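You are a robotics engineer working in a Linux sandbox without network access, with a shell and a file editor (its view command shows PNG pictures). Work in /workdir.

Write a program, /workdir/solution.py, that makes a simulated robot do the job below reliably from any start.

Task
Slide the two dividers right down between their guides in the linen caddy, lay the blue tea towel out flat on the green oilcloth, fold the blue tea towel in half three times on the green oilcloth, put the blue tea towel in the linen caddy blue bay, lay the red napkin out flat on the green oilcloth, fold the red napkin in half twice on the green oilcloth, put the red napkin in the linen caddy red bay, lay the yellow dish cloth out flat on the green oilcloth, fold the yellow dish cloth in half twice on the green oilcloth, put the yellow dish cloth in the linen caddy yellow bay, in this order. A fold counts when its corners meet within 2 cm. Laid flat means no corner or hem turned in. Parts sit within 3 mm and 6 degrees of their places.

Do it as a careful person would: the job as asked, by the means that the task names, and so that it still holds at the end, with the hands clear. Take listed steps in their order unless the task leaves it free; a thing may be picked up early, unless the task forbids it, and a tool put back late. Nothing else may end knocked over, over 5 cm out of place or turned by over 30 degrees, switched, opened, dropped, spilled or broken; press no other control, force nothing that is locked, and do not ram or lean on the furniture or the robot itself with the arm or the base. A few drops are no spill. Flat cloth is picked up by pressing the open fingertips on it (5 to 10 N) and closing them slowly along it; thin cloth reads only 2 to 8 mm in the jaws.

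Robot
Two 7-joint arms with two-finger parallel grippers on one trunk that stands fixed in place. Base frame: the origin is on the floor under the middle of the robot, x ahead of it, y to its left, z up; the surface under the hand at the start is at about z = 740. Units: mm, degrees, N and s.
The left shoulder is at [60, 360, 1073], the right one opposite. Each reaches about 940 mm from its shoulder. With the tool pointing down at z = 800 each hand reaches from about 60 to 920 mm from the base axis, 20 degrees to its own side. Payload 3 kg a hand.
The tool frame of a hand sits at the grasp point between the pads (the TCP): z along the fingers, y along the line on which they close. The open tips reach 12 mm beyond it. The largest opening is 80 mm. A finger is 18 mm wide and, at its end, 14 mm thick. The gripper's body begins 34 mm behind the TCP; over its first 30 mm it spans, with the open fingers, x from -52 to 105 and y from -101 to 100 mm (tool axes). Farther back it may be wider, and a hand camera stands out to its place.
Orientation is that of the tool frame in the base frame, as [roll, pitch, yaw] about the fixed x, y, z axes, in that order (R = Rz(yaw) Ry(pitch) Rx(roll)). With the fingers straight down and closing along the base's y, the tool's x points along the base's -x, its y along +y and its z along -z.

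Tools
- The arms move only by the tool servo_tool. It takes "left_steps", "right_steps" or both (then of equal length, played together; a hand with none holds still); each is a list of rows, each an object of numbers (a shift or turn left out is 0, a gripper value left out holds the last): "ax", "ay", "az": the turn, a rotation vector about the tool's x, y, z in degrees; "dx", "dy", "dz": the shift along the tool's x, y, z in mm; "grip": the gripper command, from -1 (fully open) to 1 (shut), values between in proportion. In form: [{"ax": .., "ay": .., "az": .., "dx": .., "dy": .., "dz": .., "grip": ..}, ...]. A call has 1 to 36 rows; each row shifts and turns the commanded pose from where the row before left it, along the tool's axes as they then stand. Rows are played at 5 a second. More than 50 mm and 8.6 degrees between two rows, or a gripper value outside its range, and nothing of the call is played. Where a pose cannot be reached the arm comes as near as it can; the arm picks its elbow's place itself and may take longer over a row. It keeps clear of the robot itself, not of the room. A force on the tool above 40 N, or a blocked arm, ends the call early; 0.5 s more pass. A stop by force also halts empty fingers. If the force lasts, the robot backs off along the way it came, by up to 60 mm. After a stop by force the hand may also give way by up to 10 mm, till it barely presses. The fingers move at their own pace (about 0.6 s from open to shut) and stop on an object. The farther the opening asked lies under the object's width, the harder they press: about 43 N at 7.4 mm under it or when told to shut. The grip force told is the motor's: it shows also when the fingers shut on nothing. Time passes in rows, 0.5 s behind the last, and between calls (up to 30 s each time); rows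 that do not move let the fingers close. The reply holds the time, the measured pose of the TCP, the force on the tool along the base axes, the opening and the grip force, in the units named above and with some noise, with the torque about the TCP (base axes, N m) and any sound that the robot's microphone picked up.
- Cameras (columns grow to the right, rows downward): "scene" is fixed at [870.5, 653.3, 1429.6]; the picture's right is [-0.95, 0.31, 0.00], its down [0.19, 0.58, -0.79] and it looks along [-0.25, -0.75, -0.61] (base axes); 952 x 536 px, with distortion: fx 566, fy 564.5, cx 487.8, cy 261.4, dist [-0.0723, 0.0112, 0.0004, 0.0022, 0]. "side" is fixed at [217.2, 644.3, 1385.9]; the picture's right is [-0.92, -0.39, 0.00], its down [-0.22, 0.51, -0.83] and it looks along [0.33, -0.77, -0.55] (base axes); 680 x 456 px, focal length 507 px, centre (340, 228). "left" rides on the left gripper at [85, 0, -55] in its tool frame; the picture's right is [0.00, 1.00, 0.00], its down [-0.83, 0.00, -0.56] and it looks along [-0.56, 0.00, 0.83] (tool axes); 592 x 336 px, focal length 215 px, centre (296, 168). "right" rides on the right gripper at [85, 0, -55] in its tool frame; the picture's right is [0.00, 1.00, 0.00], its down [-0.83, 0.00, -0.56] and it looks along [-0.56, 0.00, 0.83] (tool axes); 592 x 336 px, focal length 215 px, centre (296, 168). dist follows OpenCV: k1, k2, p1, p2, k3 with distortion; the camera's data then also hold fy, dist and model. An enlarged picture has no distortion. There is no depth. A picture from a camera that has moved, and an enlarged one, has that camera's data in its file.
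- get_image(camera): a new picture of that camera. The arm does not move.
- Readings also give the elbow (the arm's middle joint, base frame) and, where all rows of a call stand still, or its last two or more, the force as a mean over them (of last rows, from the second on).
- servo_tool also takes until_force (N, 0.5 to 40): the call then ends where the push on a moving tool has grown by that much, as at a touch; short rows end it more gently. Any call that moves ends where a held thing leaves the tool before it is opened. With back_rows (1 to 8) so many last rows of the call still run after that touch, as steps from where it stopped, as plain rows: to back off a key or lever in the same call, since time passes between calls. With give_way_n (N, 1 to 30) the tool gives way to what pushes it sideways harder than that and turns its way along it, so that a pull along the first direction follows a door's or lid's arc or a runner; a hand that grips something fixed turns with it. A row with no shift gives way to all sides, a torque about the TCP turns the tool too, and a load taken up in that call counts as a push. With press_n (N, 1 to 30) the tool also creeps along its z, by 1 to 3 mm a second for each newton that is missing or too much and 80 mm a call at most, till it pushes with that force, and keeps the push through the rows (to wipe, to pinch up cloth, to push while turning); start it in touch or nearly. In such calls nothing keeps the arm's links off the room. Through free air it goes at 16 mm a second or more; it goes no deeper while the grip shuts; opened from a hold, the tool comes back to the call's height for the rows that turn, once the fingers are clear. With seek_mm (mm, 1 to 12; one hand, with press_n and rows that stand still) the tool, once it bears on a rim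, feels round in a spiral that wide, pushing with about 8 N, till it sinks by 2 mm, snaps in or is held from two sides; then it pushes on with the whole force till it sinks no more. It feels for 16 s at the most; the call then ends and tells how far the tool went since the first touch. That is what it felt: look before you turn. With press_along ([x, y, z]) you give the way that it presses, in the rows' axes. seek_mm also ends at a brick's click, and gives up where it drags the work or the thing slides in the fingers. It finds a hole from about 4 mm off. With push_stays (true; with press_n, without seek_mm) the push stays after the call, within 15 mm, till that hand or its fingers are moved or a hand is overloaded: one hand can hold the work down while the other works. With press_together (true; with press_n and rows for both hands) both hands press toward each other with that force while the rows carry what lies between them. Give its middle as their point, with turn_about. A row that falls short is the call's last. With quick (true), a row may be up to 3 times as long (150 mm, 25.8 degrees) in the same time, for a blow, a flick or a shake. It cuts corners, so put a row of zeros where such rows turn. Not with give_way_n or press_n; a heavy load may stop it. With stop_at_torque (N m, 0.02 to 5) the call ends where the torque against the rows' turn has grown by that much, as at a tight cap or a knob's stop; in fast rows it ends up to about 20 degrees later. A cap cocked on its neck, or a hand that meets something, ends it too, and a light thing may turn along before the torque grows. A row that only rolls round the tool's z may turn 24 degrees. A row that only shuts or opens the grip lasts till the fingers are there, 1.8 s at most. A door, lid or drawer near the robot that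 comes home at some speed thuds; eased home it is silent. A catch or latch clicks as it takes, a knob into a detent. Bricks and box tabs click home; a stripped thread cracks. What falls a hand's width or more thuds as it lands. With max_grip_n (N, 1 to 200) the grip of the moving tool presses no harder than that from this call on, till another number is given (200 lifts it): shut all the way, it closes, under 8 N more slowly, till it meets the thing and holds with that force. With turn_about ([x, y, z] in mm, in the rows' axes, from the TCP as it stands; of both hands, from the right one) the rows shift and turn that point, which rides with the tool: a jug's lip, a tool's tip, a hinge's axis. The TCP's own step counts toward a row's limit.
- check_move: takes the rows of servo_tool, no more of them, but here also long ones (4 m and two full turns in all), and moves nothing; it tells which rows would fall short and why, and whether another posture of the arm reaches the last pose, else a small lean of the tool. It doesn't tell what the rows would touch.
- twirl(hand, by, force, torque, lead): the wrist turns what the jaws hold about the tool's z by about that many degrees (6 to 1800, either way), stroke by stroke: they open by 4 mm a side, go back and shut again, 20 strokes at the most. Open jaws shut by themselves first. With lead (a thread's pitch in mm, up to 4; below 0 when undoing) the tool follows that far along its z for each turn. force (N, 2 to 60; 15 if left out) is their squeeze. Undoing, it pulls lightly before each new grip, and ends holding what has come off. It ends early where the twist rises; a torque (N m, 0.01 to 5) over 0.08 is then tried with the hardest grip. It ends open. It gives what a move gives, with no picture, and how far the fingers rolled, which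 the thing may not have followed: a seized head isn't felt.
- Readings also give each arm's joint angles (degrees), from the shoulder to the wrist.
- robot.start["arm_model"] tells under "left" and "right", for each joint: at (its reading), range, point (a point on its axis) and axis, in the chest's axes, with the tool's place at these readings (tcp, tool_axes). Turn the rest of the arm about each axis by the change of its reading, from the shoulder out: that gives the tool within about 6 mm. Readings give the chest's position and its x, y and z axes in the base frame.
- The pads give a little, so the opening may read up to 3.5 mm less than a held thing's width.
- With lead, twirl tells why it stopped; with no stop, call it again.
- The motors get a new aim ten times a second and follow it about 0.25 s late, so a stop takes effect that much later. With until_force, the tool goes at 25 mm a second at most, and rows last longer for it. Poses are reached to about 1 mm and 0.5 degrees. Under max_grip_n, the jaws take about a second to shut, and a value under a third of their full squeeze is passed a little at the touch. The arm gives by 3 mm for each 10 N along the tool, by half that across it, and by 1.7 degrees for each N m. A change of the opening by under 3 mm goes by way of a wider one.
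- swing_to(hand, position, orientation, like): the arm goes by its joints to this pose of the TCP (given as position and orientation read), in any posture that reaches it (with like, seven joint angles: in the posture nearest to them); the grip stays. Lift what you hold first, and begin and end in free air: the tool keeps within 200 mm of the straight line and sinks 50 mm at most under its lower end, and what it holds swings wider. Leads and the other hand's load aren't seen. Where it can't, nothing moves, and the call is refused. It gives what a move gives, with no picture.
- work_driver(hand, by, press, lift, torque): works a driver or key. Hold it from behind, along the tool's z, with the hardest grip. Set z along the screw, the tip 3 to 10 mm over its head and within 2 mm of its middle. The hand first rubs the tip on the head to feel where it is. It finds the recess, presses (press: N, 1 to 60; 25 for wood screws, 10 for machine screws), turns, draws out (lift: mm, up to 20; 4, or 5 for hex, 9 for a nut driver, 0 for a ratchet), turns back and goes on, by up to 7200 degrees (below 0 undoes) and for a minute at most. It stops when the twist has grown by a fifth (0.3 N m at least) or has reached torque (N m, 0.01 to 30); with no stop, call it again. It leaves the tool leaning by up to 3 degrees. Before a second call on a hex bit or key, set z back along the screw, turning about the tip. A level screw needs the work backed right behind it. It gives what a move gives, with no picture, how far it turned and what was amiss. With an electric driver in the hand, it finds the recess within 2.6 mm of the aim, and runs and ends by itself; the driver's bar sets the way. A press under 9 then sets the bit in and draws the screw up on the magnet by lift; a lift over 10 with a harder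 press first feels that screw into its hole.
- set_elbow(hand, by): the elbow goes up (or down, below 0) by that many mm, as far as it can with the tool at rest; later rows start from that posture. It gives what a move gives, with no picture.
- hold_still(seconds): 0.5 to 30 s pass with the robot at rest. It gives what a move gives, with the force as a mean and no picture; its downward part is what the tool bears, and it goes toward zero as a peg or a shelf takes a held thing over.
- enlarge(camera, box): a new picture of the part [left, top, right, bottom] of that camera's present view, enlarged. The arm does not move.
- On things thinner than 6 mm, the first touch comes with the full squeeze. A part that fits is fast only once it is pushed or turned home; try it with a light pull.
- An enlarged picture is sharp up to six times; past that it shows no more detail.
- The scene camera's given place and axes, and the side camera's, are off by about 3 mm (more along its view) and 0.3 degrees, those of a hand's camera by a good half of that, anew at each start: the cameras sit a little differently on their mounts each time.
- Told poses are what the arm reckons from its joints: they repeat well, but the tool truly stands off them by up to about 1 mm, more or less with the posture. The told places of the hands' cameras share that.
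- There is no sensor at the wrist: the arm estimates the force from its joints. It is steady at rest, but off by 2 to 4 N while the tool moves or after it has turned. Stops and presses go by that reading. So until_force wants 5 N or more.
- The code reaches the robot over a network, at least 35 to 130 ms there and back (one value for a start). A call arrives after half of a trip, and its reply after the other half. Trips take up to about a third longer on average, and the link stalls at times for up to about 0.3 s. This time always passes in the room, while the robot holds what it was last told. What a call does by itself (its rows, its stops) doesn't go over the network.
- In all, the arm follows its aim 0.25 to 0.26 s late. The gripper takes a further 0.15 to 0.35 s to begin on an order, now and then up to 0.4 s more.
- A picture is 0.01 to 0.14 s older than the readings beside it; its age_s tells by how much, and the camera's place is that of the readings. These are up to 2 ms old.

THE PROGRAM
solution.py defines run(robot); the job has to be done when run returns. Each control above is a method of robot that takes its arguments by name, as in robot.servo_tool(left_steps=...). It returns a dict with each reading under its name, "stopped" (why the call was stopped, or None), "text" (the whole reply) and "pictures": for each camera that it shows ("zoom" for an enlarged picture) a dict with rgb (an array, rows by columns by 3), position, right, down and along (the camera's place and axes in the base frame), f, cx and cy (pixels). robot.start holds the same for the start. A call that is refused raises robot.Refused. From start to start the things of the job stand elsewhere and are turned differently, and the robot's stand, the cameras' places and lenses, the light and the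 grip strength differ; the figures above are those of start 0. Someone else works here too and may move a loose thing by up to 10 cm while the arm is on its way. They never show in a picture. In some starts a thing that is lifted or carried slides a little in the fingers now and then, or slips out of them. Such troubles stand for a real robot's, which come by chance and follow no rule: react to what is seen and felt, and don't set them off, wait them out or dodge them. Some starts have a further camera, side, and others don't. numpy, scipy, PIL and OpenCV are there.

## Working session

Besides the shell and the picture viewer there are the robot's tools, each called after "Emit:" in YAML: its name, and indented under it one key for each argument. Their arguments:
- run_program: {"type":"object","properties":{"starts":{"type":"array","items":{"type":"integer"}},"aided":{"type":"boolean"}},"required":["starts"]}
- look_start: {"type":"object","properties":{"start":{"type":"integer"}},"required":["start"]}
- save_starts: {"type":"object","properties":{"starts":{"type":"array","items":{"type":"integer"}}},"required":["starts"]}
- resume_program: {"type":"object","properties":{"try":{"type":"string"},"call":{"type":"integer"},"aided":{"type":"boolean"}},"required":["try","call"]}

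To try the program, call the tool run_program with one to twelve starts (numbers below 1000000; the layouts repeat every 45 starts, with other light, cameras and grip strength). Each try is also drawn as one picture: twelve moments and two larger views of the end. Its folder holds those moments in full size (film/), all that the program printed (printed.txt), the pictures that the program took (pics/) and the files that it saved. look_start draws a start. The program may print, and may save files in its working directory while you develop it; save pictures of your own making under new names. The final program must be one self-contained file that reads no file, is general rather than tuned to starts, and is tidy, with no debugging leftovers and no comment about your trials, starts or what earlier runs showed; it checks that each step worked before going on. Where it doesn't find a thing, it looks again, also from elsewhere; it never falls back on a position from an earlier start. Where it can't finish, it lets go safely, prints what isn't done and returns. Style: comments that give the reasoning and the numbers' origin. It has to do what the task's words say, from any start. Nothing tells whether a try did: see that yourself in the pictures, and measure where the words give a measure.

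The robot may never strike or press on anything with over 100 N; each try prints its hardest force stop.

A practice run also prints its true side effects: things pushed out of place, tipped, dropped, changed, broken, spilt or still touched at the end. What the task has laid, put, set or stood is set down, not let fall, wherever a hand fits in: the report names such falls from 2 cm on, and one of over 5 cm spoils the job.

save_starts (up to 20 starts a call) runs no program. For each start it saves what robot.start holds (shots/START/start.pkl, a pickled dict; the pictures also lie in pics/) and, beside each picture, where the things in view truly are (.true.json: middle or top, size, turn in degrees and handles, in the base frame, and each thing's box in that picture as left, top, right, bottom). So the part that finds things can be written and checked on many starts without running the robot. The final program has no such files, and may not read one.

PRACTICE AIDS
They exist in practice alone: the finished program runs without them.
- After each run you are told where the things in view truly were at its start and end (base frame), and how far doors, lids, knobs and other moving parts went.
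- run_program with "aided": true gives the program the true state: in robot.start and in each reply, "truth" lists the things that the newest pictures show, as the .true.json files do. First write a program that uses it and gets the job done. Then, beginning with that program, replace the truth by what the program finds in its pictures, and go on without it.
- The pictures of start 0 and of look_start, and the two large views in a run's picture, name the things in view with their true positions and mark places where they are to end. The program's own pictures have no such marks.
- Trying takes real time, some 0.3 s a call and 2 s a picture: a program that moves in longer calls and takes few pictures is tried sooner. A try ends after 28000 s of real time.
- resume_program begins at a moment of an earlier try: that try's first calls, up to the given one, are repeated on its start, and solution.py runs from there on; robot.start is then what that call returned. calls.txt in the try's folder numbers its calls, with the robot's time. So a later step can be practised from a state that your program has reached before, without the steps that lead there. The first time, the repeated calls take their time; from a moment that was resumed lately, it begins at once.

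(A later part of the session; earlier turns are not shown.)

```bash
cd /workdir; for s in 90 91 93 94 95 97 99 103 108 109 117 119; do echo "== $s"; grep -E "STOP|TROUBLE|REDO|GIVEUP|DONE|CUT|Traceback" runs/070_start$s/log.txt | cut -c1-200 | head -40; done
```

```text
== 90
[52 t=62 r=60] DONE dividers
[383 t=599 r=1236] REDO a fold of the red napkin came out uneven
[445 t=711 r=1480] TROUBLE the cloth slipped out
[721 t=1162 r=2348] STOP servo_tool row 4 (left hand): the force on the tool passed its limit at 40 N  [477, 14, 753] [32, 34, 7, 126, -11, 20, -40] [478, -214, 757] [15, 24, 2, 142, -30, 18, -47]
[775 t=1251 r=2522] CUT
== 91
[39 t=46 r=47] DONE dividers
[80 t=113 r=213] STOP servo_tool row 3 (left hand): the force on the tool passed its limit at 40 N  [618, 78, 752] [14, 43, 12, 107, -16, 31, -33] [619, -172, 758] [5, 40, 15, 111, -35, 39, -24]
[132 t=208 r=391] STOP servo_tool row 5 (right hand): the force on the tool passed its limit at 40 N  [458, 134, 754] [24, 26, 4, 142, -10, 12, -74] [352, -191, 755] [21, 18, 5, 157, -34, 15, -10]
[133 t=209 r=395] STOP servo_tool row 2 (right hand): the force on the tool passed its limit at 40 N  [458, 134, 754] [24, 26, 4, 142, -10, 12, -74] [353, -190, 756] [20, 18, 5, 157, -34, 15, -10]
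[147 t=235 r=448] STOP servo_tool row 11 (left hand): the force on the tool passed its limit at 40 N  [592, 95, 752] [19, 39, 7, 114, -9, 27, -54] [607, -172, 754] [8, 38, 10, 118, -15, 25, -64]
[147 t=235 r=448] TROUBLE stopped in row 11 (left hand): the force on the tool passed its limit at 40 N (the readings are from after the stop); the commanded pose is now the measured one
[234 t=400 r=711] STOP servo_tool row 5 (right hand): the held thing left the tool [548, 339, 1136] [16, 2, -14, 103, 1, 97, 2] [503, -237, 758] [20, 26, -5, 141, -33, 15, -42]
[383 t=647 r=1254] STOP servo_tool row 7 (right hand): the held thing left the tool [542, 103, 1068] [16, 0, 12, 119, 0, 61, -42] [542, -201, 1067] [12, -6, 8, 125, -6, 62, -48]
[383 t=647 r=1254] TROUBLE the cloth slipped out
[414 t=705 r=1368] STOP servo_tool row 8 (right hand): the force on the tool passed its limit at 40 N  [400, 66, 756] [36, 25, 4, 144, -6, 10, -37] [434, -174, 755] [16, 23, 6, 149, -16, 8, -59]
[546 t=934 r=1908] TROUBLE an arm fell short
[557 t=945 r=1929] TROUBLE an arm fell short
[568 t=957 r=1947] TROUBLE an arm fell short
[579 t=968 r=1964] TROUBLE an arm fell short
[590 t=980 r=1986] TROUBLE an arm fell short
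[601 t=993 r=2011] TROUBLE an arm fell short
[612 t=1005 r=2032] TROUBLE an arm fell short
[623 t=1017 r=2057] TROUBLE an arm fell short
[634 t=1030 r=2079] TROUBLE an arm fell short
[645 t=1042 r=2099] TROUBLE an arm fell short
[656 t=1054 r=2124] TROUBLE an arm fell short
[667 t=1066 r=2149] TROUBLE an arm fell short
[678 t=1078 r=2171] TROUBLE an arm fell short
[689 t=1090 r=2196] TROUBLE an arm fell short
[700 t=1100 r=2217] TROUBLE an arm fell short
[711 t=1112 r=2237] TROUBLE an arm fell short
[722 t=1124 r=2258] TROUBLE an arm fell short
[733 t=1136 r=2278] TROUBLE an arm fell short
[744 t=1148 r=2302] TROUBLE an arm fell short
[755 t=1160 r=2328] TROUBLE an arm fell short
[766 t=1172 r=2354] TROUBLE an arm fell short
[777 t=1184 r=2374] TROUBLE an arm fell short
[788 t=1197 r=2395] TROUBLE an arm fell short
[799 t=1209 r=2419] TROUBLE an arm fell short
[810 t=1222 r=2444] TROUBLE an arm fell short
[821 t=1233 r=2467] TROUBLE an arm fell short
[832 t=1247 r=2492] TROUBLE an arm fell short
[834 t=1251 r=2497] CUT
== 93
[54 t=60 r=65] DONE dividers
== 94
[42 t=52 r=50] DONE dividers
[128 t=200 r=373] STOP servo_tool row 9 (right hand): the force on the tool passed its limit at 40 N  [647, -152, 754] [32, 71, 17, 53, -19, 58, -131] [389, -154, 754] [18, 22, 8, 154, -27, 6, 53]
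[287 t=465 r=948] STOP servo_tool row 18 (right hand): the force on the tool passed its limit at 40 N  [382, -25, 754] [38, 30, 9, 134, -16, 17, -27] [381, -259, 754] [17, 18, 0, 163, -4, -1, -69]
[287 t=465 r=948] TROUBLE stopped in row 18 (right hand): the force on the tool passed its limit at 40 N (the readings are from after the stop); the commanded pose is now the measured one
[401 t=647 r=1303] REDO the red napkin could not be taken by all its layers
[438 t=713 r=1420] STOP servo_tool row 18 (right hand): the force on the tool passed its limit at 40 N  [378, -22, 754] [40, 30, 8, 135, -14, 16, -30] [378, -263, 754] [19, 18, 2, 164, 14, -2, -84]
[438 t=713 r=1420] TROUBLE stopped in row 18 (right hand): the force on the tool passed its limit at 40 N (the readings are from after the stop); the commanded pose is now the measured one
[626 t=1019 r=2016] STOP servo_tool row 1 (right hand): the force on the tool passed its limit at 40 N  [414, -40, 754] [48, 32, 1, 128, -2, 20, -40] [412, -266, 755] [16, 20, 0, 159, 5, 2, -78]
[649 t=1063 r=2086] STOP servo_tool row 1 (right hand): the force on the tool passed its limit at 40 N  [502, -8, 754] [34, 37, 5, 119, -8, 24, -70] [406, -218, 754] [13, 21, 4, 156, -23, 3, -26]
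[676 t=1118 r=2177] STOP servo_tool row 16 (right hand): the force on the tool passed its limit at 40 N  [363, -44, 754] [35, 31, 14, 133, -24, 18, -20] [362, -240, 756] [21, 17, 0, 165, -1, -3, -67]
[676 t=1118 r=2177] TROUBLE stopped in row 16 (right hand): the force on the tool passed its limit at 40 N (the readings are from after the stop); the commanded pose is now the measured one
[689 t=1139 r=2207] STOP servo_tool row 5 (right hand): the force on the tool passed its limit at 40 N  [547, 241, 1136] [9, 5, 3, 101, 5, 97, 11] [390, -242, 754] [19, 19, 0, 161, -1, 0, -112]
[702 t=1159 r=2231] STOP servo_tool row 5 (right hand): the force on the tool passed its limit at 40 N  [577, -176, 754] [27, 65, 28, 70, -32, 53, -121] [357, -167, 754] [26, 19, 1, 160, -26, 1, 54]
[703 t=1161 r=2234] STOP servo_tool row 2 (right hand): the force on the tool passed its limit at 40 N  [578, -176, 754] [27, 65, 28, 70, -32, 53, -121] [357, -167, 755] [26, 19, 1, 160, -26, 1, 54]
== 95
[42 t=47 r=46] DONE dividers
[120 t=186 r=376] STOP servo_tool row 18 (right hand): the force on the tool passed its limit at 40 N  [374, -4, 754] [40, 28, 7, 138, -12, 14, -32] [374, -276, 754] [14, 18, -1, 165, -8, -3, -69]
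[120 t=186 r=376] TROUBLE stopped in row 18 (right hand): the force on the tool passed its limit at 40 N (the readings are from after the stop); the commanded pose is now the measured one
[133 t=213 r=426] STOP servo_tool row 18 (right hand): the force on the tool passed its limit at 40 N  [380, -6, 754] [42, 28, 5, 137, -11, 14, -33] [380, -275, 754] [13, 18, 0, 164, -8, -2, -70]
[133 t=213 r=426] TROUBLE stopped in row 18 (right hand): the force on the tool passed its limit at 40 N (the readings are from after the stop); the commanded pose is now the measured one
[146 t=234 r=460] STOP servo_tool row 17 (right hand): the force on the tool passed its limit at 40 N  [371, -5, 754] [45, 28, 4, 139, -7, 14, -35] [372, -276, 754] [14, 18, -1, 166, -8, -3, -69]
[146 t=234 r=460] TROUBLE stopped in row 17 (right hand): the force on the tool passed its limit at 40 N (the readings are from after the stop); the commanded pose is now the measured one
[159 t=256 r=495] STOP servo_tool row 18 (right hand): the force on the tool passed its limit at 40 N  [384, -7, 754] [46, 29, 2, 136, -3, 15, -39] [384, -275, 754] [14, 18, -1, 164, -7, -2, -70]
[159 t=256 r=495] TROUBLE stopped in row 18 (right hand): the force on the tool passed its limit at 40 N (the readings are from after the stop); the commanded pose is now the measured one
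[172 t=277 r=527] STOP servo_tool row 18 (right hand): the force on the tool passed its limit at 40 N  [377, -6, 754] [48, 28, 1, 138, -1, 14, -40] [376, -274, 754] [15, 18, 0, 165, -2, -3, -73]
[172 t=277 r=527] TROUBLE stopped in row 18 (right hand): the force on the tool passed its limit at 40 N (the readings are from after the stop); the commanded pose is now the measured one
[185 t=303 r=568] STOP servo_tool row 17 (right hand): the force on the tool passed its limit at 40 N  [371, -7, 754] [51, 28, -1, 138, 3, 14, -42] [372, -275, 755] [15, 17, 0, 166, 2, -3, -76]
[185 t=303 r=568] TROUBLE stopped in row 17 (right hand): the force on the tool passed its limit at 40 N (the readings are from after the stop); the commanded pose is now the measured one
[199 t=330 r=613] STOP servo_tool row 18 (right hand): the force on the tool passed its limit at 40 N  [381, -6, 754] [38, 29, 8, 137, -14, 15, -31] [382, -275, 754] [16, 18, 1, 164, 9, -2, -82]
[199 t=330 r=613] TROUBLE stopped in row 18 (right hand): the force on the tool passed its limit at 40 N (the readings are from after the stop); the commanded pose is now the measured one
[213 t=353 r=646] STOP servo_tool row 18 (right hand): the force on the tool passed its limit at 40 N  [375, -7, 754] [42, 28, 6, 138, -12, 14, -32] [376, -275, 754] [14, 18, 0, 165, -5, -2, -71]
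[213 t=353 r=646] TROUBLE stopped in row 18 (right hand): the force on the tool passed its limit at 40 N (the readings are from after the stop); the commanded pose is now the measured one
[226 t=379 r=689] STOP servo_tool row 19 (right hand): the force on the tool passed its limit at 40 N  [395, -6, 754] [42, 29, 5, 135, -9, 16, -36] [394, -274, 754] [14, 18, 0, 162, -3, 0, -73]
[226 t=379 r=689] TROUBLE stopped in row 19 (right hand): the force on the tool passed its limit at 40 N (the readings are from after the stop); the commanded pose is now the measured one
[239 t=400 r=723] STOP servo_tool row 19 (right hand): the force on the tool passed its limit at 40 N  [390, -6, 754] [44, 29, 3, 136, -6, 15, -37] [390, -275, 754] [15, 18, 0, 162, 2, -1, -77]
[239 t=400 r=723] TROUBLE stopped in row 19 (right hand): the force on the tool passed its limit at 40 N (the readings are from after the stop); the commanded pose is now the measured one
[252 t=422 r=753] STOP servo_tool row 18 (right hand): the force on the tool passed its limit at 40 N  [380, -7, 754] [48, 28, 1, 137, -2, 14, -40] [379, -275, 753] [15, 18, 2, 164, 7, -3, -81]
[252 t=422 r=753] TROUBLE stopped in row 18 (right hand): the force on the tool passed its limit at 40 N (the readings are from after the stop); the commanded pose is now the measured one
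[265 t=447 r=791] STOP servo_tool row 17 (right hand): the force on the tool passed its limit at 40 N  [373, -6, 754] [51, 28, -1, 138, 3, 14, -42] [371, -275, 754] [16, 18, 2, 166, 10, -4, -83]
[265 t=447 r=791] TROUBLE stopped in row 17 (right hand): the force on the tool passed its limit at 40 N (the readings are from after the stop); the commanded pose is now the measured one
[280 t=472 r=824] STOP servo_tool row 18 (right hand): the force on the tool passed its limit at 40 N  [379, -6, 754] [39, 29, 8, 137, -14, 15, -31] [380, -275, 754] [13, 18, 0, 164, -7, -2, -70]
[280 t=472 r=824] TROUBLE stopped in row 18 (right hand): the force on the tool passed its limit at 40 N (the readings are from after the stop); the commanded pose is now the measured one
[293 t=500 r=867] STOP servo_tool row 29 (right hand): the force on the tool passed its limit at 40 N  [390, -6, 754] [41, 29, 6, 136, -10, 16, -35] [390, -276, 754] [13, 19, -1, 162, -10, -1, -68]
[293 t=500 r=867] TROUBLE stopped in row 29 (right hand): the force on the tool passed its limit at 40 N (the readings are from after the stop); the commanded pose is now the measured one
[306 t=522 r=899] STOP servo_tool row 17 (right hand): the force on the tool passed its limit at 40 N  [368, -6, 754] [45, 28, 4, 139, -8, 14, -34] [369, -276, 754] [16, 18, -2, 166, -7, -4, -69]
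[306 t=522 r=899] TROUBLE stopped in row 17 (right hand): the force on the tool passed its limit at 40 N (the readings are from after the stop); the commanded pose is now the measured one
[319 t=546 r=946] STOP servo_tool row 27 (right hand): the force on the tool passed its limit at 40 N  [372, -6, 754] [47, 28, 2, 138, -5, 13, -36] [372, -276, 754] [15, 17, -1, 166, -5, -3, -71]
[319 t=546 r=946] TROUBLE stopped in row 27 (right hand): the force on the tool passed its limit at 40 N (the readings are from after the stop); the commanded pose is now the measured one
[332 t=568 r=978] STOP servo_tool row 18 (right hand): the force on the tool passed its limit at 40 N  [373, -7, 754] [49, 28, 0, 138, -1, 14, -40] [373, -275, 754] [15, 18, 0, 165, -3, -3, -72]
[332 t=568 r=978] TROUBLE stopped in row 18 (right hand): the force on the tool passed its limit at 40 N (the readings are from after the stop); the commanded pose is now the measured one
[345 t=594 r=1015] STOP servo_tool row 17 (right hand): the force on the tool passed its limit at 40 N  [370, -7, 754] [52, 28, -2, 139, 2, 13, -42] [370, -275, 755] [16, 17, 0, 166, 0, -3, -75]
[345 t=594 r=1015] TROUBLE stopped in row 17 (right hand): the force on the tool passed its limit at 40 N (the readings are from after the stop); the commanded pose is now the measured one
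[346 t=600 r=1029] GIVEUP the blue tea towel could not be laid flat
== 97
[62 t=82 r=77] DONE dividers
[88 t=119 r=146] TROUBLE the pinch missed
[137 t=205 r=350] STOP servo_tool row 3 (left hand): the force on the tool passed its limit at 40 N  [611, 38, 752] [26, 44, 5, 104, -6, 32, -11] [613, -343, 757] [9, 34, -6, 123, -20, 25, -43]
[144 t=216 r=369] STOP servo_tool row 2 (right hand): the force on the tool passed its limit at 40 N  [620, -14, 755] [15, 51, 21, 95, -26, 39, -131] [428, -264, 753] [14, 21, 0, 156, 0, 3, -78]
[216 t=340 r=604] STOP servo_tool row 18 (right hand): the force on the tool passed its limit at 40 N  [371, -12, 754] [42, 28, 6, 137, -12, 14, -31] [371, -281, 754] [14, 17, 0, 166, -1, -4, -75]
[216 t=340 r=604] TROUBLE stopped in row 18 (right hand): the force on the tool passed its limit at 40 N (the readings are from after the stop); the commanded pose is now the measured one
[229 t=367 r=647] STOP servo_tool row 17 (right hand): the force on the tool passed its limit at 40 N  [362, -13, 754] [45, 28, 4, 139, -8, 13, -33] [360, -281, 754] [15, 17, 1, 168, 5, -4, -78]
[229 t=367 r=647] TROUBLE stopped in row 17 (right hand): the force on the tool passed its limit at 40 N (the readings are from after the stop); the commanded pose is now the measured one
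[243 t=394 r=687] STOP servo_tool row 18 (right hand): the force on the tool passed its limit at 40 N  [378, -12, 754] [45, 29, 3, 137, -6, 15, -36] [376, -282, 754] [15, 18, -2, 165, -3, -2, -74]
[243 t=394 r=687] TROUBLE stopped in row 18 (right hand): the force on the tool passed its limit at 40 N (the readings are from after the stop); the commanded pose is now the measured one
[256 t=415 r=720] STOP servo_tool row 18 (right hand): the force on the tool passed its limit at 40 N  [372, -12, 754] [48, 28, 1, 137, -3, 15, -37] [372, -281, 754] [16, 18, 0, 166, 6, -3, -80]
[256 t=415 r=720] TROUBLE stopped in row 18 (right hand): the force on the tool passed its limit at 40 N (the readings are from after the stop); the commanded pose is now the measured one
[270 t=438 r=752] STOP servo_tool row 17 (right hand): the force on the tool passed its limit at 40 N  [363, -13, 754] [52, 28, -1, 138, 0, 14, -39] [362, -282, 754] [16, 17, -1, 167, -1, -4, -74]
[270 t=438 r=752] TROUBLE stopped in row 17 (right hand): the force on the tool passed its limit at 40 N (the readings are from after the stop); the commanded pose is now the measured one
< truncated lines 118-188 >
...P servo_tool row 17 (right hand): the force on the tool passed its limit at 40 N  [368, 41, 754] [42, 25, 3, 145, -6, 10, -39] [369, -227, 754] [21, 18, -1, 163, -12, -2, -58]
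[162 t=249 r=491] TROUBLE stopped in row 17 (right hand): the force on the tool passed its limit at 40 N (the readings are from after the stop); the commanded pose is now the measured one
[175 t=272 r=530] STOP servo_tool row 20 (right hand): the force on the tool passed its limit at 40 N  [405, 41, 754] [40, 27, 2, 140, -4, 12, -44] [405, -227, 754] [18, 20, 0, 158, -10, 2, -61]
[175 t=272 r=530] TROUBLE stopped in row 20 (right hand): the force on the tool passed its limit at 40 N (the readings are from after the stop); the commanded pose is now the measured one
[188 t=298 r=577] STOP servo_tool row 17 (right hand): the force on the tool passed its limit at 40 N  [349, 42, 754] [47, 24, 1, 148, 0, 9, -42] [349, -227, 755] [25, 17, -2, 166, -6, -4, -60]
[188 t=298 r=577] TROUBLE stopped in row 17 (right hand): the force on the tool passed its limit at 40 N (the readings are from after the stop); the commanded pose is now the measured one
[211 t=336 r=653] STOP servo_tool row 18 (right hand): the force on the tool passed its limit at 40 N  [373, 42, 754] [46, 25, 0, 145, 1, 10, -45] [374, -227, 754] [24, 18, 0, 163, 1, -1, -67]
[211 t=336 r=653] TROUBLE stopped in row 18 (right hand): the force on the tool passed its limit at 40 N (the readings are from after the stop); the commanded pose is now the measured one
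[225 t=358 r=691] STOP servo_tool row 18 (right hand): the force on the tool passed its limit at 40 N  [374, 42, 754] [36, 26, 7, 144, -14, 11, -34] [375, -228, 755] [23, 18, 1, 163, 8, -2, -73]
[225 t=358 r=691] TROUBLE stopped in row 18 (right hand): the force on the tool passed its limit at 40 N (the readings are from after the stop); the commanded pose is now the measured one
[238 t=379 r=729] STOP servo_tool row 18 (right hand): the force on the tool passed its limit at 40 N  [375, 41, 754] [39, 25, 4, 144, -10, 11, -37] [374, -228, 755] [24, 18, 2, 163, 11, -1, -76]
[238 t=379 r=729] TROUBLE stopped in row 18 (right hand): the force on the tool passed its limit at 40 N (the readings are from after the stop); the commanded pose is now the measured one
[252 t=401 r=766] STOP servo_tool row 18 (right hand): the force on the tool passed its limit at 40 N  [370, 42, 754] [42, 25, 2, 145, -7, 11, -39] [371, -228, 754] [22, 18, -1, 163, -10, -1, -59]
[252 t=401 r=766] TROUBLE stopped in row 18 (right hand): the force on the tool passed its limit at 40 N (the readings are from after the stop); the commanded pose is now the measured one
[265 t=427 r=813] STOP servo_tool row 20 (right hand): the force on the tool passed its limit at 40 N  [403, 42, 754] [42, 27, 0, 141, 0, 12, -47] [403, -228, 755] [19, 20, 0, 158, -9, 2, -62]
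[265 t=427 r=813] TROUBLE stopped in row 20 (right hand): the force on the tool passed its limit at 40 N (the readings are from after the stop); the commanded pose is now the measured one
[278 t=448 r=847] STOP servo_tool row 16 (right hand): the force on the tool passed its limit at 40 N  [353, 42, 754] [50, 24, -2, 147, 2, 9, -44] [351, -227, 754] [23, 18, -1, 166, -7, -4, -60]
[278 t=448 r=847] TROUBLE stopped in row 16 (right hand): the force on the tool passed its limit at 40 N (the readings are from after the stop); the commanded pose is now the measured one
[292 t=472 r=886] STOP servo_tool row 16 (right hand): the force on the tool passed its limit at 40 N  [345, 42, 754] [42, 24, 4, 148, -11, 9, -34] [345, -228, 755] [24, 17, -1, 167, -7, -5, -60]
[292 t=472 r=886] TROUBLE stopped in row 16 (right hand): the force on the tool passed its limit at 40 N (the readings are from after the stop); the commanded pose is now the measured one
[305 t=498 r=935] STOP servo_tool row 16 (right hand): the force on the tool passed its limit at 40 N  [346, 42, 754] [44, 24, 2, 148, -7, 8, -37] [346, -228, 754] [25, 18, -2, 167, -6, -5, -60]
[305 t=498 r=935] TROUBLE stopped in row 16 (right hand): the force on the tool passed its limit at 40 N (the readings are from after the stop); the commanded pose is now the measured one
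[318 t=520 r=980] STOP servo_tool row 16 (right hand): the force on the tool passed its limit at 40 N  [357, 42, 754] [44, 24, 2, 147, -4, 9, -40] [358, -227, 754] [23, 18, 0, 165, -2, -4, -65]
[318 t=520 r=980] TROUBLE stopped in row 16 (right hand): the force on the tool passed its limit at 40 N (the readings are from after the stop); the commanded pose is now the measured one
[331 t=541 r=1018] STOP servo_tool row 16 (right hand): the force on the tool passed its limit at 40 N  [349, 41, 754] [48, 24, 0, 148, 1, 8, -44] [349, -229, 754] [25, 18, 0, 166, 1, -4, -66]
[331 t=541 r=1018] TROUBLE stopped in row 16 (right hand): the force on the tool passed its limit at 40 N (the readings are from after the stop); the commanded pose is now the measured one
[345 t=567 r=1067] STOP servo_tool row 15 (right hand): the force on the tool passed its limit at 40 N  [344, 42, 754] [39, 24, 6, 148, -16, 9, -29] [345, -227, 755] [25, 17, 3, 167, 10, -5, -72]
[345 t=567 r=1067] TROUBLE stopped in row 15 (right hand): the force on the tool passed its limit at 40 N (the readings are from after the stop); the commanded pose is now the measured one
[359 t=591 r=1112] STOP servo_tool row 15 (right hand): the force on the tool passed its limit at 40 N  [350, 41, 754] [41, 24, 4, 147, -11, 9, -34] [351, -227, 755] [24, 18, 0, 166, -2, -4, -64]
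[359 t=591 r=1112] TROUBLE stopped in row 15 (right hand): the force on the tool passed its limit at 40 N (the readings are from after the stop); the commanded pose is now the measured one
[366 t=602 r=1137] GIVEUP the blue tea towel could not be laid flat
== 109
[43 t=48 r=46] DONE dividers
[134 t=200 r=385] STOP servo_tool row 3 (right hand): the force on the tool passed its limit at 40 N  [386, 57, 755] [37, 25, 4, 145, -6, 10, -42] [397, -279, 755] [-5, 19, 11, 155, -62, 15, -24]
[256 t=391 r=802] STOP servo_tool row 5 (left hand): the force on the tool passed its limit at 40 N  [334, 197, 754] [31, 18, -4, 166, -13, -4, 11] [496, -411, 1135] [-20, -6, 14, 114, -1, 96, -7]
[257 t=392 r=804] STOP servo_tool row 2 (left hand): the force on the tool passed its limit at 40 N  [334, 197, 754] [31, 18, -3, 166, -13, -4, 11] [496, -411, 1135] [-20, -6, 14, 114, -1, 96, -7]
[318 t=498 r=1005] STOP servo_tool row 19 (right hand): the force on the tool passed its limit at 40 N  [345, 30, 754] [37, 25, 8, 146, -20, 10, -26] [345, -216, 754] [31, 18, 4, 164, 36, -2, -91]
[318 t=498 r=1005] TROUBLE stopped in row 19 (right hand): the force on the tool passed its limit at 40 N (the readings are from after the stop); the commanded pose is now the measured one
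[344 t=542 r=1075] STOP servo_tool row 19 (right hand): the force on the tool passed its limit at 40 N  [352, 27, 754] [35, 26, 10, 144, -21, 11, -25] [353, -214, 754] [32, 19, 3, 163, 37, -2, -91]
[344 t=542 r=1075] TROUBLE stopped in row 19 (right hand): the force on the tool passed its limit at 40 N (the readings are from after the stop); the commanded pose is now the measured one
[486 t=810 r=1397] STOP servo_tool row 5 (right hand): the force on the tool passed its limit at 40 N  [346, 40, 754] [38, 24, 7, 147, -17, 9, -28] [354, -212, 754] [29, 18, 1, 164, 12, -2, -73]
[487 t=812 r=1400] STOP servo_tool row 2 (right hand): the force on the tool passed its limit at 40 N  [346, 40, 754] [38, 24, 7, 147, -17, 9, -28] [355, -211, 754] [29, 18, 1, 164, 12, -2, -73]
[614 t=1008 r=1797] STOP servo_tool row 6 (left hand): the force on the tool passed its limit at 40 N  [369, 10, 752] [41, 27, 5, 141, -11, 13, -32] [368, -209, 754] [33, 18, -7, 162, -9, 1, -56]
[666 t=1089 r=1946] REDO a fold of the yellow dish cloth came out uneven
[720 t=1182 r=2118] STOP servo_tool row 2 (right hand): the force on the tool passed its limit at 40 N  [480, -118, 756] [33, 45, 16, 104, -20, 34, -60] [382, -281, 756] [6, 17, 2, 158, -52, 13, -19]
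[763 t=1252 r=2251] CUT
== 117
[42 t=50 r=47] DONE dividers
[154 t=243 r=504] STOP servo_tool row 1 (right hand): the force on the tool passed its limit at 40 N  [554, -39, 754] [15, 48, 25, 104, -32, 36, -76] [351, -242, 754] [22, 18, 8, 166, 32, -4, -47]
[154 t=243 r=504] TROUBLE stopped in row 1 (right hand): the force on the tool passed its limit at 40 N (the readings are from after the stop); the commanded pose is now the measured one
[163 t=261 r=528] STOP servo_tool row 1 (right hand): the force on the tool passed its limit at 40 N  [346, -23, 754] [39, 28, 11, 138, -20, 15, -22] [344, -291, 756] [11, 16, -6, 162, -70, 8, -15]
[207 t=338 r=686] STOP servo_tool row 6 (right hand): the force on the tool passed its limit at 40 N  [632, 26, 754] [22, 48, 8, 98, -10, 36, -55] [632, -333, 754] [2, 37, 2, 118, -28, 29, -62]
[284 t=473 r=925] STOP servo_tool row 5 (right hand): the force on the tool passed its limit at 40 N  [615, -136, 754] [25, 64, 24, 70, -28, 52, -124] [353, -141, 754] [28, 20, 4, 158, -23, 3, 53]
[315 t=524 r=1038] REDO a fold of the blue tea towel came out uneven
[389 t=646 r=1269] REDO a fold of the blue tea towel came out uneven
[476 t=789 r=1502] STOP servo_tool row 2 (right hand): the force on the tool passed its limit at 40 N  [616, -163, 754] [28, 68, 25, 62, -28, 55, -127] [353, -153, 755] [24, 20, 4, 158, -31, 3, 60]
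[557 t=904 r=1749] STOP servo_tool row 9 (left hand): the force on the tool passed its limit at 40 N  [373, 219, 754] [21, 19, 1, 162, -6, -1, -27] [549, -466, 1136] [-6, 4, -5, 101, -4, 97, -10]
[621 t=1020 r=1968] STOP servo_tool row 18 (right hand): the force on the tool passed its limit at 40 N  [379, -25, 754] [38, 30, 10, 134, -17, 17, -27] [379, -268, 754] [16, 18, -2, 164, -9, -2, -67]
[621 t=1020 r=1968] TROUBLE stopped in row 18 (right hand): the force on the tool passed its limit at 40 N (the readings are from after the stop); the commanded pose is now the measured one
[634 t=1046 r=2007] STOP servo_tool row 19 (right hand): the force on the tool passed its limit at 40 N  [387, -26, 754] [39, 30, 8, 133, -14, 17, -30] [387, -266, 754] [14, 18, 0, 163, -6, -1, -70]
[634 t=1046 r=2007] TROUBLE stopped in row 19 (right hand): the force on the tool passed its limit at 40 N (the readings are from after the stop); the commanded pose is now the measured one
[647 t=1067 r=2039] STOP servo_tool row 18 (right hand): the force on the tool passed its limit at 40 N  [368, -26, 754] [42, 29, 7, 136, -14, 15, -28] [367, -268, 754] [17, 18, -1, 166, -2, -4, -72]
[647 t=1067 r=2039] TROUBLE stopped in row 18 (right hand): the force on the tool passed its limit at 40 N (the readings are from after the stop); the commanded pose is now the measured one
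[660 t=1093 r=2075] STOP servo_tool row 17 (right hand): the force on the tool passed its limit at 40 N  [369, -26, 754] [44, 29, 6, 136, -11, 15, -30] [369, -268, 754] [17, 18, 0, 166, 0, -4, -73]
[660 t=1093 r=2075] TROUBLE stopped in row 17 (right hand): the force on the tool passed its limit at 40 N (the readings are from after the stop); the commanded pose is now the measured one
[673 t=1115 r=2112] STOP servo_tool row 17 (right hand): the force on the tool passed its limit at 40 N  [370, -26, 753] [46, 29, 4, 136, -8, 15, -33] [369, -267, 754] [19, 18, 0, 166, 8, -3, -78]
[673 t=1115 r=2112] TROUBLE stopped in row 17 (right hand): the force on the tool passed its limit at 40 N (the readings are from after the stop); the commanded pose is now the measured one
[687 t=1138 r=2145] STOP servo_tool row 18 (right hand): the force on the tool passed its limit at 40 N  [374, -27, 754] [48, 29, 3, 135, -6, 15, -35] [375, -267, 754] [16, 18, -1, 165, -4, -3, -70]
[687 t=1138 r=2145] TROUBLE stopped in row 18 (right hand): the force on the tool passed its limit at 40 N (the readings are from after the stop); the commanded pose is now the measured one
[700 t=1161 r=2187] STOP servo_tool row 30 (right hand): the force on the tool passed its limit at 40 N  [380, -26, 754] [48, 30, 2, 134, -4, 16, -36] [380, -268, 754] [16, 18, 0, 164, 1, -2, -75]
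[700 t=1161 r=2187] TROUBLE stopped in row 30 (right hand): the force on the tool passed its limit at 40 N (the readings are from after the stop); the commanded pose is now the measured one
[719 t=1199 r=2247] STOP servo_tool row 1 (right hand): the force on the tool passed its limit at 40 N  [414, -10, 754] [45, 31, 1, 132, -1, 17, -45] [406, -275, 754] [18, 19, -1, 160, 13, 1, -84]
[739 t=1236 r=2314] STOP servo_tool row 19 (right hand): the force on the tool passed its limit at 40 N  [372, -25, 754] [46, 29, 4, 136, -6, 15, -35] [373, -268, 754] [15, 18, 0, 165, -6, -3, -70]
[739 t=1236 r=2314] TROUBLE stopped in row 19 (right hand): the force on the tool passed its limit at 40 N (the readings are from after the stop); the commanded pose is now the measured one
[747 t=1250 r=2334] CUT
== 119
[39 t=48 r=45] DONE dividers
[154 t=263 r=469] STOP servo_tool row 17 (right hand): the force on the tool passed its limit at 40 N  [364, 86, 754] [34, 23, 5, 151, -15, 6, -37] [365, -183, 754] [29, 19, 0, 161, -2, 0, -58]
[154 t=263 r=469] TROUBLE stopped in row 17 (right hand): the force on the tool passed its limit at 40 N (the readings are from after the stop); the commanded pose is now the measured one
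[179 t=309 r=541] STOP servo_tool row 2 (right hand): the force on the tool passed its limit at 40 N  [398, 145, 754] [31, 22, 0, 152, -4, 6, -56] [392, -237, 756] [32, 19, -13, 157, -31, 10, -38]
[247 t=423 r=772] REDO a fold of the blue tea towel came out uneven
[332 t=574 r=1117] STOP servo_tool row 2 (right hand): the force on the tool passed its limit at 40 N  [387, 57, 756] [32, 25, 8, 144, -16, 11, -37] [373, -199, 756] [15, 19, 7, 155, -47, 15, -20]
[520 t=893 r=1711] STOP servo_tool row 3 (left hand): the force on the tool passed its limit at 40 N  [370, 266, 754] [15, 18, 1, 166, 0, -3, -39] [550, -366, 1136] [-2, 3, 1, 103, 0, 97, -1]
[612 t=1042 r=2010] STOP servo_tool row 9 (right hand): the arm was blocked [550, 335, 1136] [5, 3, -3, 103, 1, 97, 2] [751, -379, 798] [-20, 49, 21, 91, -23, 45, -79]
[612 t=1042 r=2010] REDO stopped in row 9 (right hand): the arm was blocked; the commanded pose is now the measured one
[615 t=1046 r=2023] STOP servo_tool row 2 (right hand): the arm was blocked [550, 334, 1136] [5, 3, -3, 102, 1, 98, 3] [750, -378, 801] [-20, 48, 21, 91, -23, 46, -79]
[638 t=1082 r=2135] STOP servo_tool row 4 (right hand): the held thing left the tool [548, 333, 1138] [4, 2, -2, 103, 1, 97, 2] [474, 14, 816] [28, 27, 13, 125, -12, 28, 5]
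[638 t=1082 r=2135] TROUBLE stopped in row 4 (right hand): the held thing left the tool; the commanded pose is now the measured one
[709 t=1208 r=2439] TROUBLE the cloth slipped out
[733 t=1252 r=2533] CUT
```

```bash
cd /workdir; cat src/10_head.py src/20_arms.py dev/dbg.py
```

```text
import itertools
import math
from collections import namedtuple

import cv2
import numpy as np
from scipy import ndimage, optimize
from scipy.spatial.transform import Rotation

HANDS = ("left", "right")
OTHER = {"left": "right", "right": "left"}
SIDE = {"left": 1.0, "right": -1.0}         # the sign of y on each hand's own side
UP = np.array([0.0, 0.0, 1.0])

TABLE = 740.0                               # height of the table top, as given
TOUCH = TABLE + 12.0                        # height of the TCP with the finger tips on the table
FLOOR = TABLE + 6.0                         # of the caddy, and of the slots in the dividers' stand
GIVE = 0.3                                  # mm that an arm gives for each newton along the tool
LAYER = 2.0                                 # what one layer of cloth reads in the jaws


class Trouble(Exception):
    """A step did not go as planned; the caller tries again or gives up."""


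def vec(*values):
    return np.array(values, float)


def unit(v):
    return v / max(np.linalg.norm(v), 1e-9)


def dist(a, b):
    return float(np.linalg.norm(np.asarray(a, float) - b))


def heading(v):
    return math.degrees(math.atan2(v[1], v[0]))


def toward(angle):
    return vec(math.cos(math.radians(angle)), math.sin(math.radians(angle)))


def left_of(v):
    return vec(-v[1], v[0])


def turned(v, angle):
    cos, sin = toward(angle)
    return cos * v + sin * left_of(v)


def wrap(angle, about=0.0, period=360.0):
    return (angle - about + period / 2) % period - period / 2 + about


def at(xy, z):
    return vec(xy[0], xy[1], z)


def eased(share):
    return share * share * (3.0 - 2.0 * share)


def tilt(lean):
    """The rotation that swings downward fingers toward the level direction `lean` (degrees)."""
    return cv2.Rodrigues(np.radians([lean[1], -lean[0], 0.0]))[0]


class Stance:
    """A pose with the fingers down, in numbers that can be blended without losing whole turns.
    The jaws close across the heading `yaw`, and the hand's camera sits opposite to it."""

    def __init__(self, spot, yaw=0.0, lean=(0.0, 0.0)):
        self.spot, self.yaw, self.lean = np.asarray(spot, float), yaw, np.asarray(lean, float)
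        cos, sin = toward(yaw)
        self.axes = tilt(self.lean) @ [[-cos, -sin, 0], [-sin, cos, 0], [0, 0, -1]]

    @staticmethod
    def of(spot, axes, about):
        """The stance with these tool axes whose yaw is nearest to `about`."""
        lean = unit(axes[:2, 2]) * math.degrees(math.acos(min(1.0, -axes[2, 2])))
        return Stance(spot, wrap(heading(-tilt(lean).T @ axes[:, 0]), about), lean)

    @property
    def xy(self):
        return self.spot[:2]

    def carry(self, points):
        """Points of the tool frame in the base frame."""
        return self.spot + np.asarray(points) @ self.axes.T

    def moved(self, shift):
        return Stance(self.spot + np.r_[shift, 0.0][:3], self.yaw, self.lean)

    def drawn_back(self, distance):
        return self.moved(-distance * self.axes[:, 2])

    def level(self, z):
        return Stance(at(self.spot, z), self.yaw, self.lean)

    def blend(self, other, share):
        return Stance(self.spot + (other.spot - self.spot) * share,
                      self.yaw + (other.yaw - self.yaw) * share,
                      self.lean + (other.lean - self.lean) * share)

    def angle_to(self, other):
        return math.hypot(other.yaw - self.yaw, dist(other.lean, self.lean))


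def each(stances, change):
    return {hand: change(stance) for hand, stance in stances.items()}


# ---------------------------------------------------------------------------------------------
# The arms: what they can reach, what they would touch, and how they are moved
# ---------------------------------------------------------------------------------------------

SHOULDER = {"left": vec(60, 360, 1073), "right": vec(60, -360, 1073)}
# From robot.start["arm_model"]: the wrist's centre lies 207 mm behind the TCP and 88 mm off the
# tool's axis, and the elbow's range holds it between 201 and 719 mm from the shoulder.
WRIST_BACK, WRIST_OFF, FOLDED, STRETCHED = 207.0, 88.0, 220.0, 712.0
CAMERA_SEAT = vec(85, 0, -55)

# The hand as balls (x, y, z, radius in the tool frame) round the given outline of its body.
HAND_BALLS = np.array([[0, -68, -68, 38], [0, -24, -68, 38], [0, 24, -68, 38], [0, 68, -68, 38],
                       [82, 0, -60, 28], [45, 0, -85, 28], [-25, 0, -65, 31], [0, 0, -130, 56],
                       [-45, 40, -135, 42], [0, 0, -200, 58],
                       [0, 0, -255, 55], [0, 28, -12, 24], [0, -28, -12, 24]], float)
# The rim of the hand's underside, which begins 34 mm behind the TCP.
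HAND_RIM = np.array([[x, y, -34] for x in (-32, 0, 32) for y in (-101, -50, 50, 101)]
                    + [[105, 22, -34], [105, -22, -34], [68, 0, -34], [-52, 0, -34]], float)


def outward(hand, spot):
    return unit((spot[:2] - SHOULDER[hand][:2]))


def wrist_of(hand, stance):
    """Where the wrist's centre comes when it is swung toward the shoulder, as the arm holds it."""
    axis = stance.axes[:, 2]
    back = stance.spot - WRIST_BACK * axis
    home = SHOULDER[hand] - back
    return back + WRIST_OFF * unit(home - (home @ axis) * axis)


def span_of(hand, stance):
    return dist(wrist_of(hand, stance), SHOULDER[hand])


def roll_of(hand, stance):
    """The last joint's angle, roughly: 0 with the camera on the shoulder's side of the hand."""
    return SIDE[hand] * (stance.yaw - heading(outward(hand, stance.spot - WRIST_BACK * stance.axes[:, 2])))


def reaches(hand, stance, spare=0.0):
    """The last joint turns from -209 to 119 degrees; a swung elbow uses up some of that."""
    return FOLDED < span_of(hand, stance) < STRETCHED - spare and -170.0 < roll_of(hand, stance) < 100.0


def eased_reach(hand, stance, most=30.0):
    """The same place with the fingers leaning outward or inward as far as the arm needs it;
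    a degree of lean moves the wrist by 3.6 mm."""
    lean = 0.0
    for _ in range(4):
        span = span_of(hand, Stance(stance.spot, stance.yaw, stance.lean + lean * outward(hand, stance.spot)))
        lean = np.clip(lean + (span - np.clip(span, FOLDED + 25, STRETCHED - 12)) / 3.2, -most, most)
    return Stance(stance.spot, stance.yaw, stance.lean + lean * outward(hand, stance.spot))


def balls_of(hand, stance):
    """Hand, wrist and forearm as balls in the base frame."""
    wrist = wrist_of(hand, stance)
    inward = unit(SHOULDER[hand] - wrist)
    across = at(unit(-left_of(inward)), 0)
    forearm = unit(inward + 0.45 * UP)
    centres = [wrist, wrist + 75 * across, wrist - 30 * across, wrist + 100 * forearm + 55 * across,
               wrist + 100 * forearm, wrist + 200 * forearm]
    return np.vstack([stance.carry(HAND_BALLS[:, :3]), centres]), np.r_[HAND_BALLS[:, 3], 60, 52, 55, 45, 50, 62]


def room_between(stances):
    """The gap between the two arms."""
    (a, ra), (b, rb) = (balls_of(hand, stances[hand]) for hand in HANDS)
    return float((np.linalg.norm(a[:, None] - b[None], axis=2) - ra[:, None] - rb[None]).min())


class Arms:
    """Turns stances in the base frame into the rows of servo_tool and keeps the newest readings."""

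    ROW = 0.2                               # seconds that a row lasts

    def __init__(self, robot):
        self.robot = robot
        self.state = robot.start

    def call(self, tool, **arguments):
        try:
            reply = getattr(self.robot, tool)(**arguments)
        except self.robot.Refused as refusal:
            raise Trouble(f"{tool} was refused: {refusal}") from refusal
        if "left_position" in reply:
            self.state = reply
        dbg_call(self, tool, reply)                                                         #DBG
        return reply

    def stance(self, hand):
        spot = vec(*self.state[hand + "_position"])
        axes = Rotation.from_euler("xyz", self.state[hand + "_orientation"], degrees=True).as_matrix()
        return Stance.of(spot, axes, heading(outward(hand, spot)) + SIDE[hand] * self.state[hand + "_joint angles"][6])

    def stances(self, hands=HANDS):
        return {hand: self.stance(hand) for hand in hands}

    def gap(self, hand):
        return self.state[hand + "_finger_gap"]

    def loaded(self, hand):
        """The jaws squeeze, and something keeps them apart."""
        return self.state[hand + "_grasp_force"] > 5 and self.gap(hand) > 0.9

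    def force(self, hand):                                                                  #DBG
        return vec(*self.state[hand + "_ft_force"])                                         #DBG

    def play(self, tracks, gaps=None, **options):
        """Plays one stance a row for each hand; `gaps` holds one opening, or one for each row,
        for all hands or by hand. Returns why the call was stopped, or None."""
        count = len(next(iter(tracks.values())))
        gaps = gaps if isinstance(gaps, dict) else dict.fromkeys(tracks, gaps)
        last = self.stances(tracks)
        for first in range(0, count, 36):
            steps, quick = {}, False
            for hand, track in tracks.items():
                rows = steps[hand + "_steps"] = []
                for index in range(first, min(count, first + 36)):
                    back = last[hand].axes.T
                    shift = back @ (track[index].spot - last[hand].spot)
                    turn = Rotation.from_matrix(back @ track[index].axes).as_rotvec(degrees=True)
                    quick |= bool(np.linalg.norm(shift) > 49.5 or np.linalg.norm(turn) > 8.5)
                    rows.append(dict(zip(("dx", "dy", "dz", "ax", "ay", "az"), map(float, np.r_[shift, turn]))))
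                    if gaps[hand] is not None:
                        rows[-1]["grip"] = float(1.0 - np.broadcast_to(gaps[hand], count)[index] / 40.0)
                    last[hand] = track[index]
            reply = self.call("servo_tool", **steps, **options, **({"quick": True} if quick else {}))
            if reply["stopped"]:
                return reply["stopped"]
        return None

    def follow(self, tracks, gaps=None, **options):
        """As play, but refuses a way that brings the arms together, and minds a stop."""
        now = self.stances()
        room = min(room_between(now) - 2.0, 2.0)
        for stances in zip(*tracks.values()):
            if room_between({**now, **dict(zip(tracks, stances))}) < room:
                raise Trouble("the arms would meet")
        stopped = self.play(tracks, gaps, **options)
        if stopped:
            raise Trouble(stopped)
        if any(dist(self.stance(hand).spot, track[-1].spot) > 15 for hand, track in tracks.items()):
            say('SHORT', {h: (t[-1].spot, t[-1].yaw, t[-1].lean, self.stance(h).spot, self.state[h + '_joint angles']) for h, t in tracks.items()})   #DBG
            raise Trouble("an arm fell short")

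    def route(self, legs):
        """Straight lines from the present stances; a leg is ({hand: stance}, speed)."""
        last = self.stances({hand for goal, _ in legs for hand in goal})
        tracks = {hand: [] for hand in last}
        for goal, speed in legs:
            goal = {**last, **goal}
            seconds = max(max(dist(goal[hand].spot, last[hand].spot) / speed,
                              last[hand].angle_to(goal[hand]) / 75.0) for hand in last)
            count = max(1, math.ceil(seconds / self.ROW))
            for hand in last:
                tracks[hand] += [last[hand].blend(goal[hand], (row + 1) / count) for row in range(count)]
            last = goal
        return tracks

    def move(self, *goals, speed=500.0, gap=None):
        self.follow(self.route([(goal, speed) for goal in goals]), gap)

    def trace(self, curve, seconds, gaps=None):
        """Follows curve(0..1), which gives {hand: stance}, starting and ending gently."""
        now = self.stances()
        for count in range(max(2, round(seconds / self.ROW)), 60):
            stations = [curve(eased((row + 1) / count)) for row in range(count)]
            if all(dist(a[hand].spot, b[hand].spot) < 120 and a[hand].angle_to(b[hand]) < 17
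                   for a, b in zip([now] + stations, stations) for hand in b):
                break
        self.follow({hand: [station[hand] for station in stations] for hand in stations[0]}, gaps)

    def glide(self, goal, seconds):
        """A straight, gentle move, for hands that carry something."""
        start = self.stances(goal)
        self.trace(lambda share: {hand: start[hand].blend(goal[hand], share) for hand in goal}, seconds)

    def feel(self, hand, goal, force, speed=25.0):
        """Goes slowly toward a stance till something bears on the hand; returns how far it fell short."""
        self.play(self.route([({hand: goal}, speed)]), until_force=force)
        return dist(self.stance(hand).spot, goal.spot)

    def grip(self, hands, gaps, **options):
        """Works the jaws, one row for each opening, with the hands standing still."""
        return self.play({hand: [self.stance(hand)] * len(gaps) for hand in hands}, gaps, **options)

    def raise_elbow(self, hand):
        """Turns of the hand swing the elbow aside bit by bit, toward the wall or the other arm.
        With the third and fifth joints at zero it stands on top again."""
        joints = list(self.state[hand + "_joint angles"])
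        if abs(joints[2]) > 14:
            stance = self.stance(hand)
            joints[0], joints[2], joints[4] = -SIDE[hand] * heading(outward(hand, stance.spot)), 0.0, 0.0
            self.call("swing_to", hand=hand, position=list(map(float, stance.spot)), like=joints,
                      orientation=self.state[hand + "_orientation"])
            say('elbow', hand, self.state[hand + '_joint angles'])                           #DBG


import os, re, time, json, pickle, traceback
np.set_printoptions(precision=1,suppress=True,linewidth=200)
class Cut(BaseException): pass
class D:
    cut=1e9
    truth=None; t0=time.time(); k=0; t=0; n=0; log=None; opt={}; last=None; frame=None
    start=int((re.findall(r'start(\d+)',os.getcwd()) or [0])[-1]); rng=np.random.default_rng([start,int((re.findall(r'runs/(\d+)',os.getcwd()) or [0])[-1])])
def say(*a):
    if D.log is None: D.log=open('log.txt','w',buffering=1)
    print(f'[{D.n} t={D.t:.0f} r={time.time()-D.t0:.0f}]',*a,file=D.log)
def rec(kind,**k):
    with open('rec.jsonl','a') as f: f.write(json.dumps(dict(kind=kind,call=D.n,t=D.t,pic=D.k,**k),default=lambda x:np.asarray(x).tolist())+'\n')
def opt(key,*values):
    D.opt[key]=values[D.rng.integers(len(values))]; return D.opt[key]
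def dbg_call(arms,tool,reply):
    D.n+=1; D.t=reply.get('time_s',D.t)
    if 'truth' in reply: D.truth=reply['truth']
    if D.t>D.cut: raise Cut()
    s=reply.get('stopped')
    if tool=='servo_tool': print(D.n,round(D.t,1),*[reply[h+k] for h in HANDS for k in ('_finger_gap','_grasp_force')],(s or '')[:70],file=open('grip.txt','a'))
    if s and 'as much as' not in s: say('STOP',tool,re.sub(r'stopped in |; the comm.*|\(the readings.*','',s)[:110],*[np.round(reply.get(h+k)).astype(int).tolist() for h in HANDS for k in ('_position','_joint angles')])
    if tool=='servo_tool':
        for k,v in reply.items():
            if 'short' in k or 'sound' in k or 'heard' in k: say('NOTE',k,str(v)[:160])
def thing(name):
    t=[t for t in D.truth or [] if t['name']==name]; return t[0] if t else None
def own(name):
    t=thing(name); return np.zeros((0,3)) if t is None else np.array(t['own_corners'])
def tell(name):
    t=thing(name)
    return '' if t is None else f"own {[[int(x) for x in c] for c in t['own_corners']]} open {t['lies_open']} top {t['top_z']}".replace(', ',',')
def snap(tag,rgb):
    D.k+=1; cv2.imwrite(f'v{D.k:03d}_{tag}.jpg',np.ascontiguousarray(rgb[:,:,::-1]),[cv2.IMWRITE_JPEG_QUALITY,90])
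def dbg_sight(bench,cloth,sight,plans):
    D.last=(bench,cloth,sight,plans,thing(cloth.name)); D.frame=None; share=sight.area/cloth.length/cloth.width
    say('look',D.k+1,f'{share:.2f}',tell(cloth.name)); rec('look',name=cloth.colour,share=share,truth=thing(cloth.name),opt=D.opt); D.opt={}
def dbg_frame(frame,flaws):
    D.frame=frame; rec('frame',lengths=frame.lengths,corners=frame.corners,missing=frame.missing(frame.corners),dents=[frame.dent(k)[0] for k in range(4)],skew=frame.skew,flaws=len(flaws))
def dbg_draw(grasps,text,strokes=()):
    bench,cloth,s,plans,truth=D.last; g=s.grid; im=plans[0].copy(); px=lambda q:tuple(int(x) for x in g.cells(q[:2])[::-1]); D.opt['act']=text; say('act',text,D.opt.get('stands',''),np.round(D.frame.missing(D.frame.corners)) if D.frame else '')
    cv2.polylines(im,[np.int32([px(q) for q in s.ring])],True,(255,255,0),1)
    if D.frame is not None: cv2.polylines(im,[np.int32([px(q) for q in D.frame.corners])],True,(255,255,255),1)
    else:
        for v in s.vertices: cv2.putText(im,f'{v.angle:.0f}',px(v.xy-inward(v)*16+vec(5,-10)),0,0.6,(255,255,255) if squareness(v)<0.5 else (0,255,0),1+(squareness(v)>0.5))
    for c in truth['own_corners'] if truth else []: cv2.circle(im,px(c),5,(0,255,255) if c[2]<747 else (255,128,0),-1)
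    for h,p in grasps.items():
        p=getattr(p,'stance',p); d=left_of(toward(p.yaw)); cv2.line(im,px(p.xy-d*20),px(p.xy+d*20),(255,0,255) if h=='left' else (255,0,0),4)
    for f in strokes: cv2.arrowedLine(im,px(f[-2]),px(f[-1]),(0,255,0),2)
    cv2.putText(im,f'{s.area/cloth.length/cloth.width:.2f} {text}',(150,26),0,0.9,(255,255,255),2); snap('look',im)
    pickle.dump(dict(plans=[cv2.imencode('.jpg',p,[1,95])[1] for p in plans],ring=s.ring,origin=g.origin,truth=truth,O=bench.middle,name=cloth.name),open(f'look{D.k:03d}.pkl','wb'))
def closeup(b,sight,tag):
    lo,hi=sight.ring.min(0)-15,sight.ring.max(0)+15
    for h in HANDS: snap(tag,b.zoom(h,[[x,y,745] for x in (lo[0],hi[0]) for y in (lo[1],hi[1])]).rgb)
def tipshot(b,hands):
    for h in hands: snap('t',b.arms.call('enlarge',camera=h,box=[146,120,446,290])['pictures']['zoom']['rgb'])
def errs(c): return [round(x) for x in sorted(dist(c[i,:2],c[j,:2]) for i,j in itertools.combinations(range(4),2))] if len(c) else []
def sideshot(b,hand,hanging):
    p=b.arms.stance(hand).spot; snap('s',b.zoom(OTHER[hand],[p+(x,y,z) for x in (-70,70) for y in (-70,70) for z in (0,-hanging-30)]).rgb)
def dbg_fold(b,cloth,sight,F,layers,o,before,a0):
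    G=Frame(sight.ring); D.frame=G; closeup(b,sight,'f'); c=own(cloth.name)
    rec('fold',name=cloth.colour,layers=layers,opt=o,before=before,after=c,errs=errs(c),l0=F.lengths,l1=G.lengths,c0=F.corners,c1=G.corners,ratio=sight.area/a0,missing=G.missing(G.corners),top=thing(cloth.name)['top_z'])
    say('fold',layers,errs(c),round(sight.area/a0,2))
def dbg_stow(b,cloth,bay,before,astray):
    o=dict(D.opt); c=own(cloth.name)
    rec('stow',name=cloth.colour,opt=o,before=before,after=c,errs0=errs(before),errs=errs(c),bay=bay,truth=thing(cloth.name),astray=astray); say('stow',errs(before),errs(c),astray)
def dbg_turned(b,F):
    p=F.along(RIGHT,[0.5])[0]; snap('u',b.zoom('left',[[p[0]+x,p[1]+y,755] for x in (-100,100) for y in (-30,150)]).rgb); D.opt['preswept']=own(D.last[1].name); D.opt['pretop']=thing(D.last[1].name)['top_z']
def prof(b,h='right'): snap('t',b.arms.call('enlarge',camera=h,box=[116,90,476,295])['pictures']['zoom']['rgb'])
def dividers(): return [t for t in D.truth or [] if t['name']=='divider']
def dbg_stray(pictures,evidence,pose,score,area):
    ims=[]
    for p,e in zip(pictures,evidence):
        im=p.rgb.copy(); m=p.silhouette(block(pose[:3],(93,23,3),*pose[3:])); im[m&~(cv2.erode(m.astype(np.uint8),disc(1))>0)]=(0,255,0); ims.append(np.vstack([im,np.dstack([np.uint8(127+127*e)]*3)]))
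    snap('y',np.hstack(ims)); t=min(dividers(),key=lambda t:dist(t['centre'],pose[:3]),default=None)
    say('stray',D.k,pose,f'{score:.0f}/{area:.0f}={score/max(area,1):.2f}',t and (np.round(t['centre']),t.get('size'),t.get('turn_deg',t.get('turn'))))
    pickle.dump(dict(p=[(p.__dict__) for p in pictures],e=evidence),open(f'stray{D.k:03d}.pkl','wb'))
D.drops=0
def dbg_drop(f,legs,view):
    if D.drops<=0 or getattr(D,'dropped',None)==len(f.filled): return
    if not legs or D.rng.random()<0.55:
        D.drops-=1; D.dropped=len(f.filled); tr=f.arms.route(legs+[({'right':view},200)])['right']; k=D.rng.integers(3 if legs else 0,len(tr)); say('DROP at',tr[k].spot)
        f.arms.play({'right':tr[:k+2]},[0]*k+[22]*len(tr[k:k+2])); raise Trouble('dropped on purpose')
D.shots=0
```

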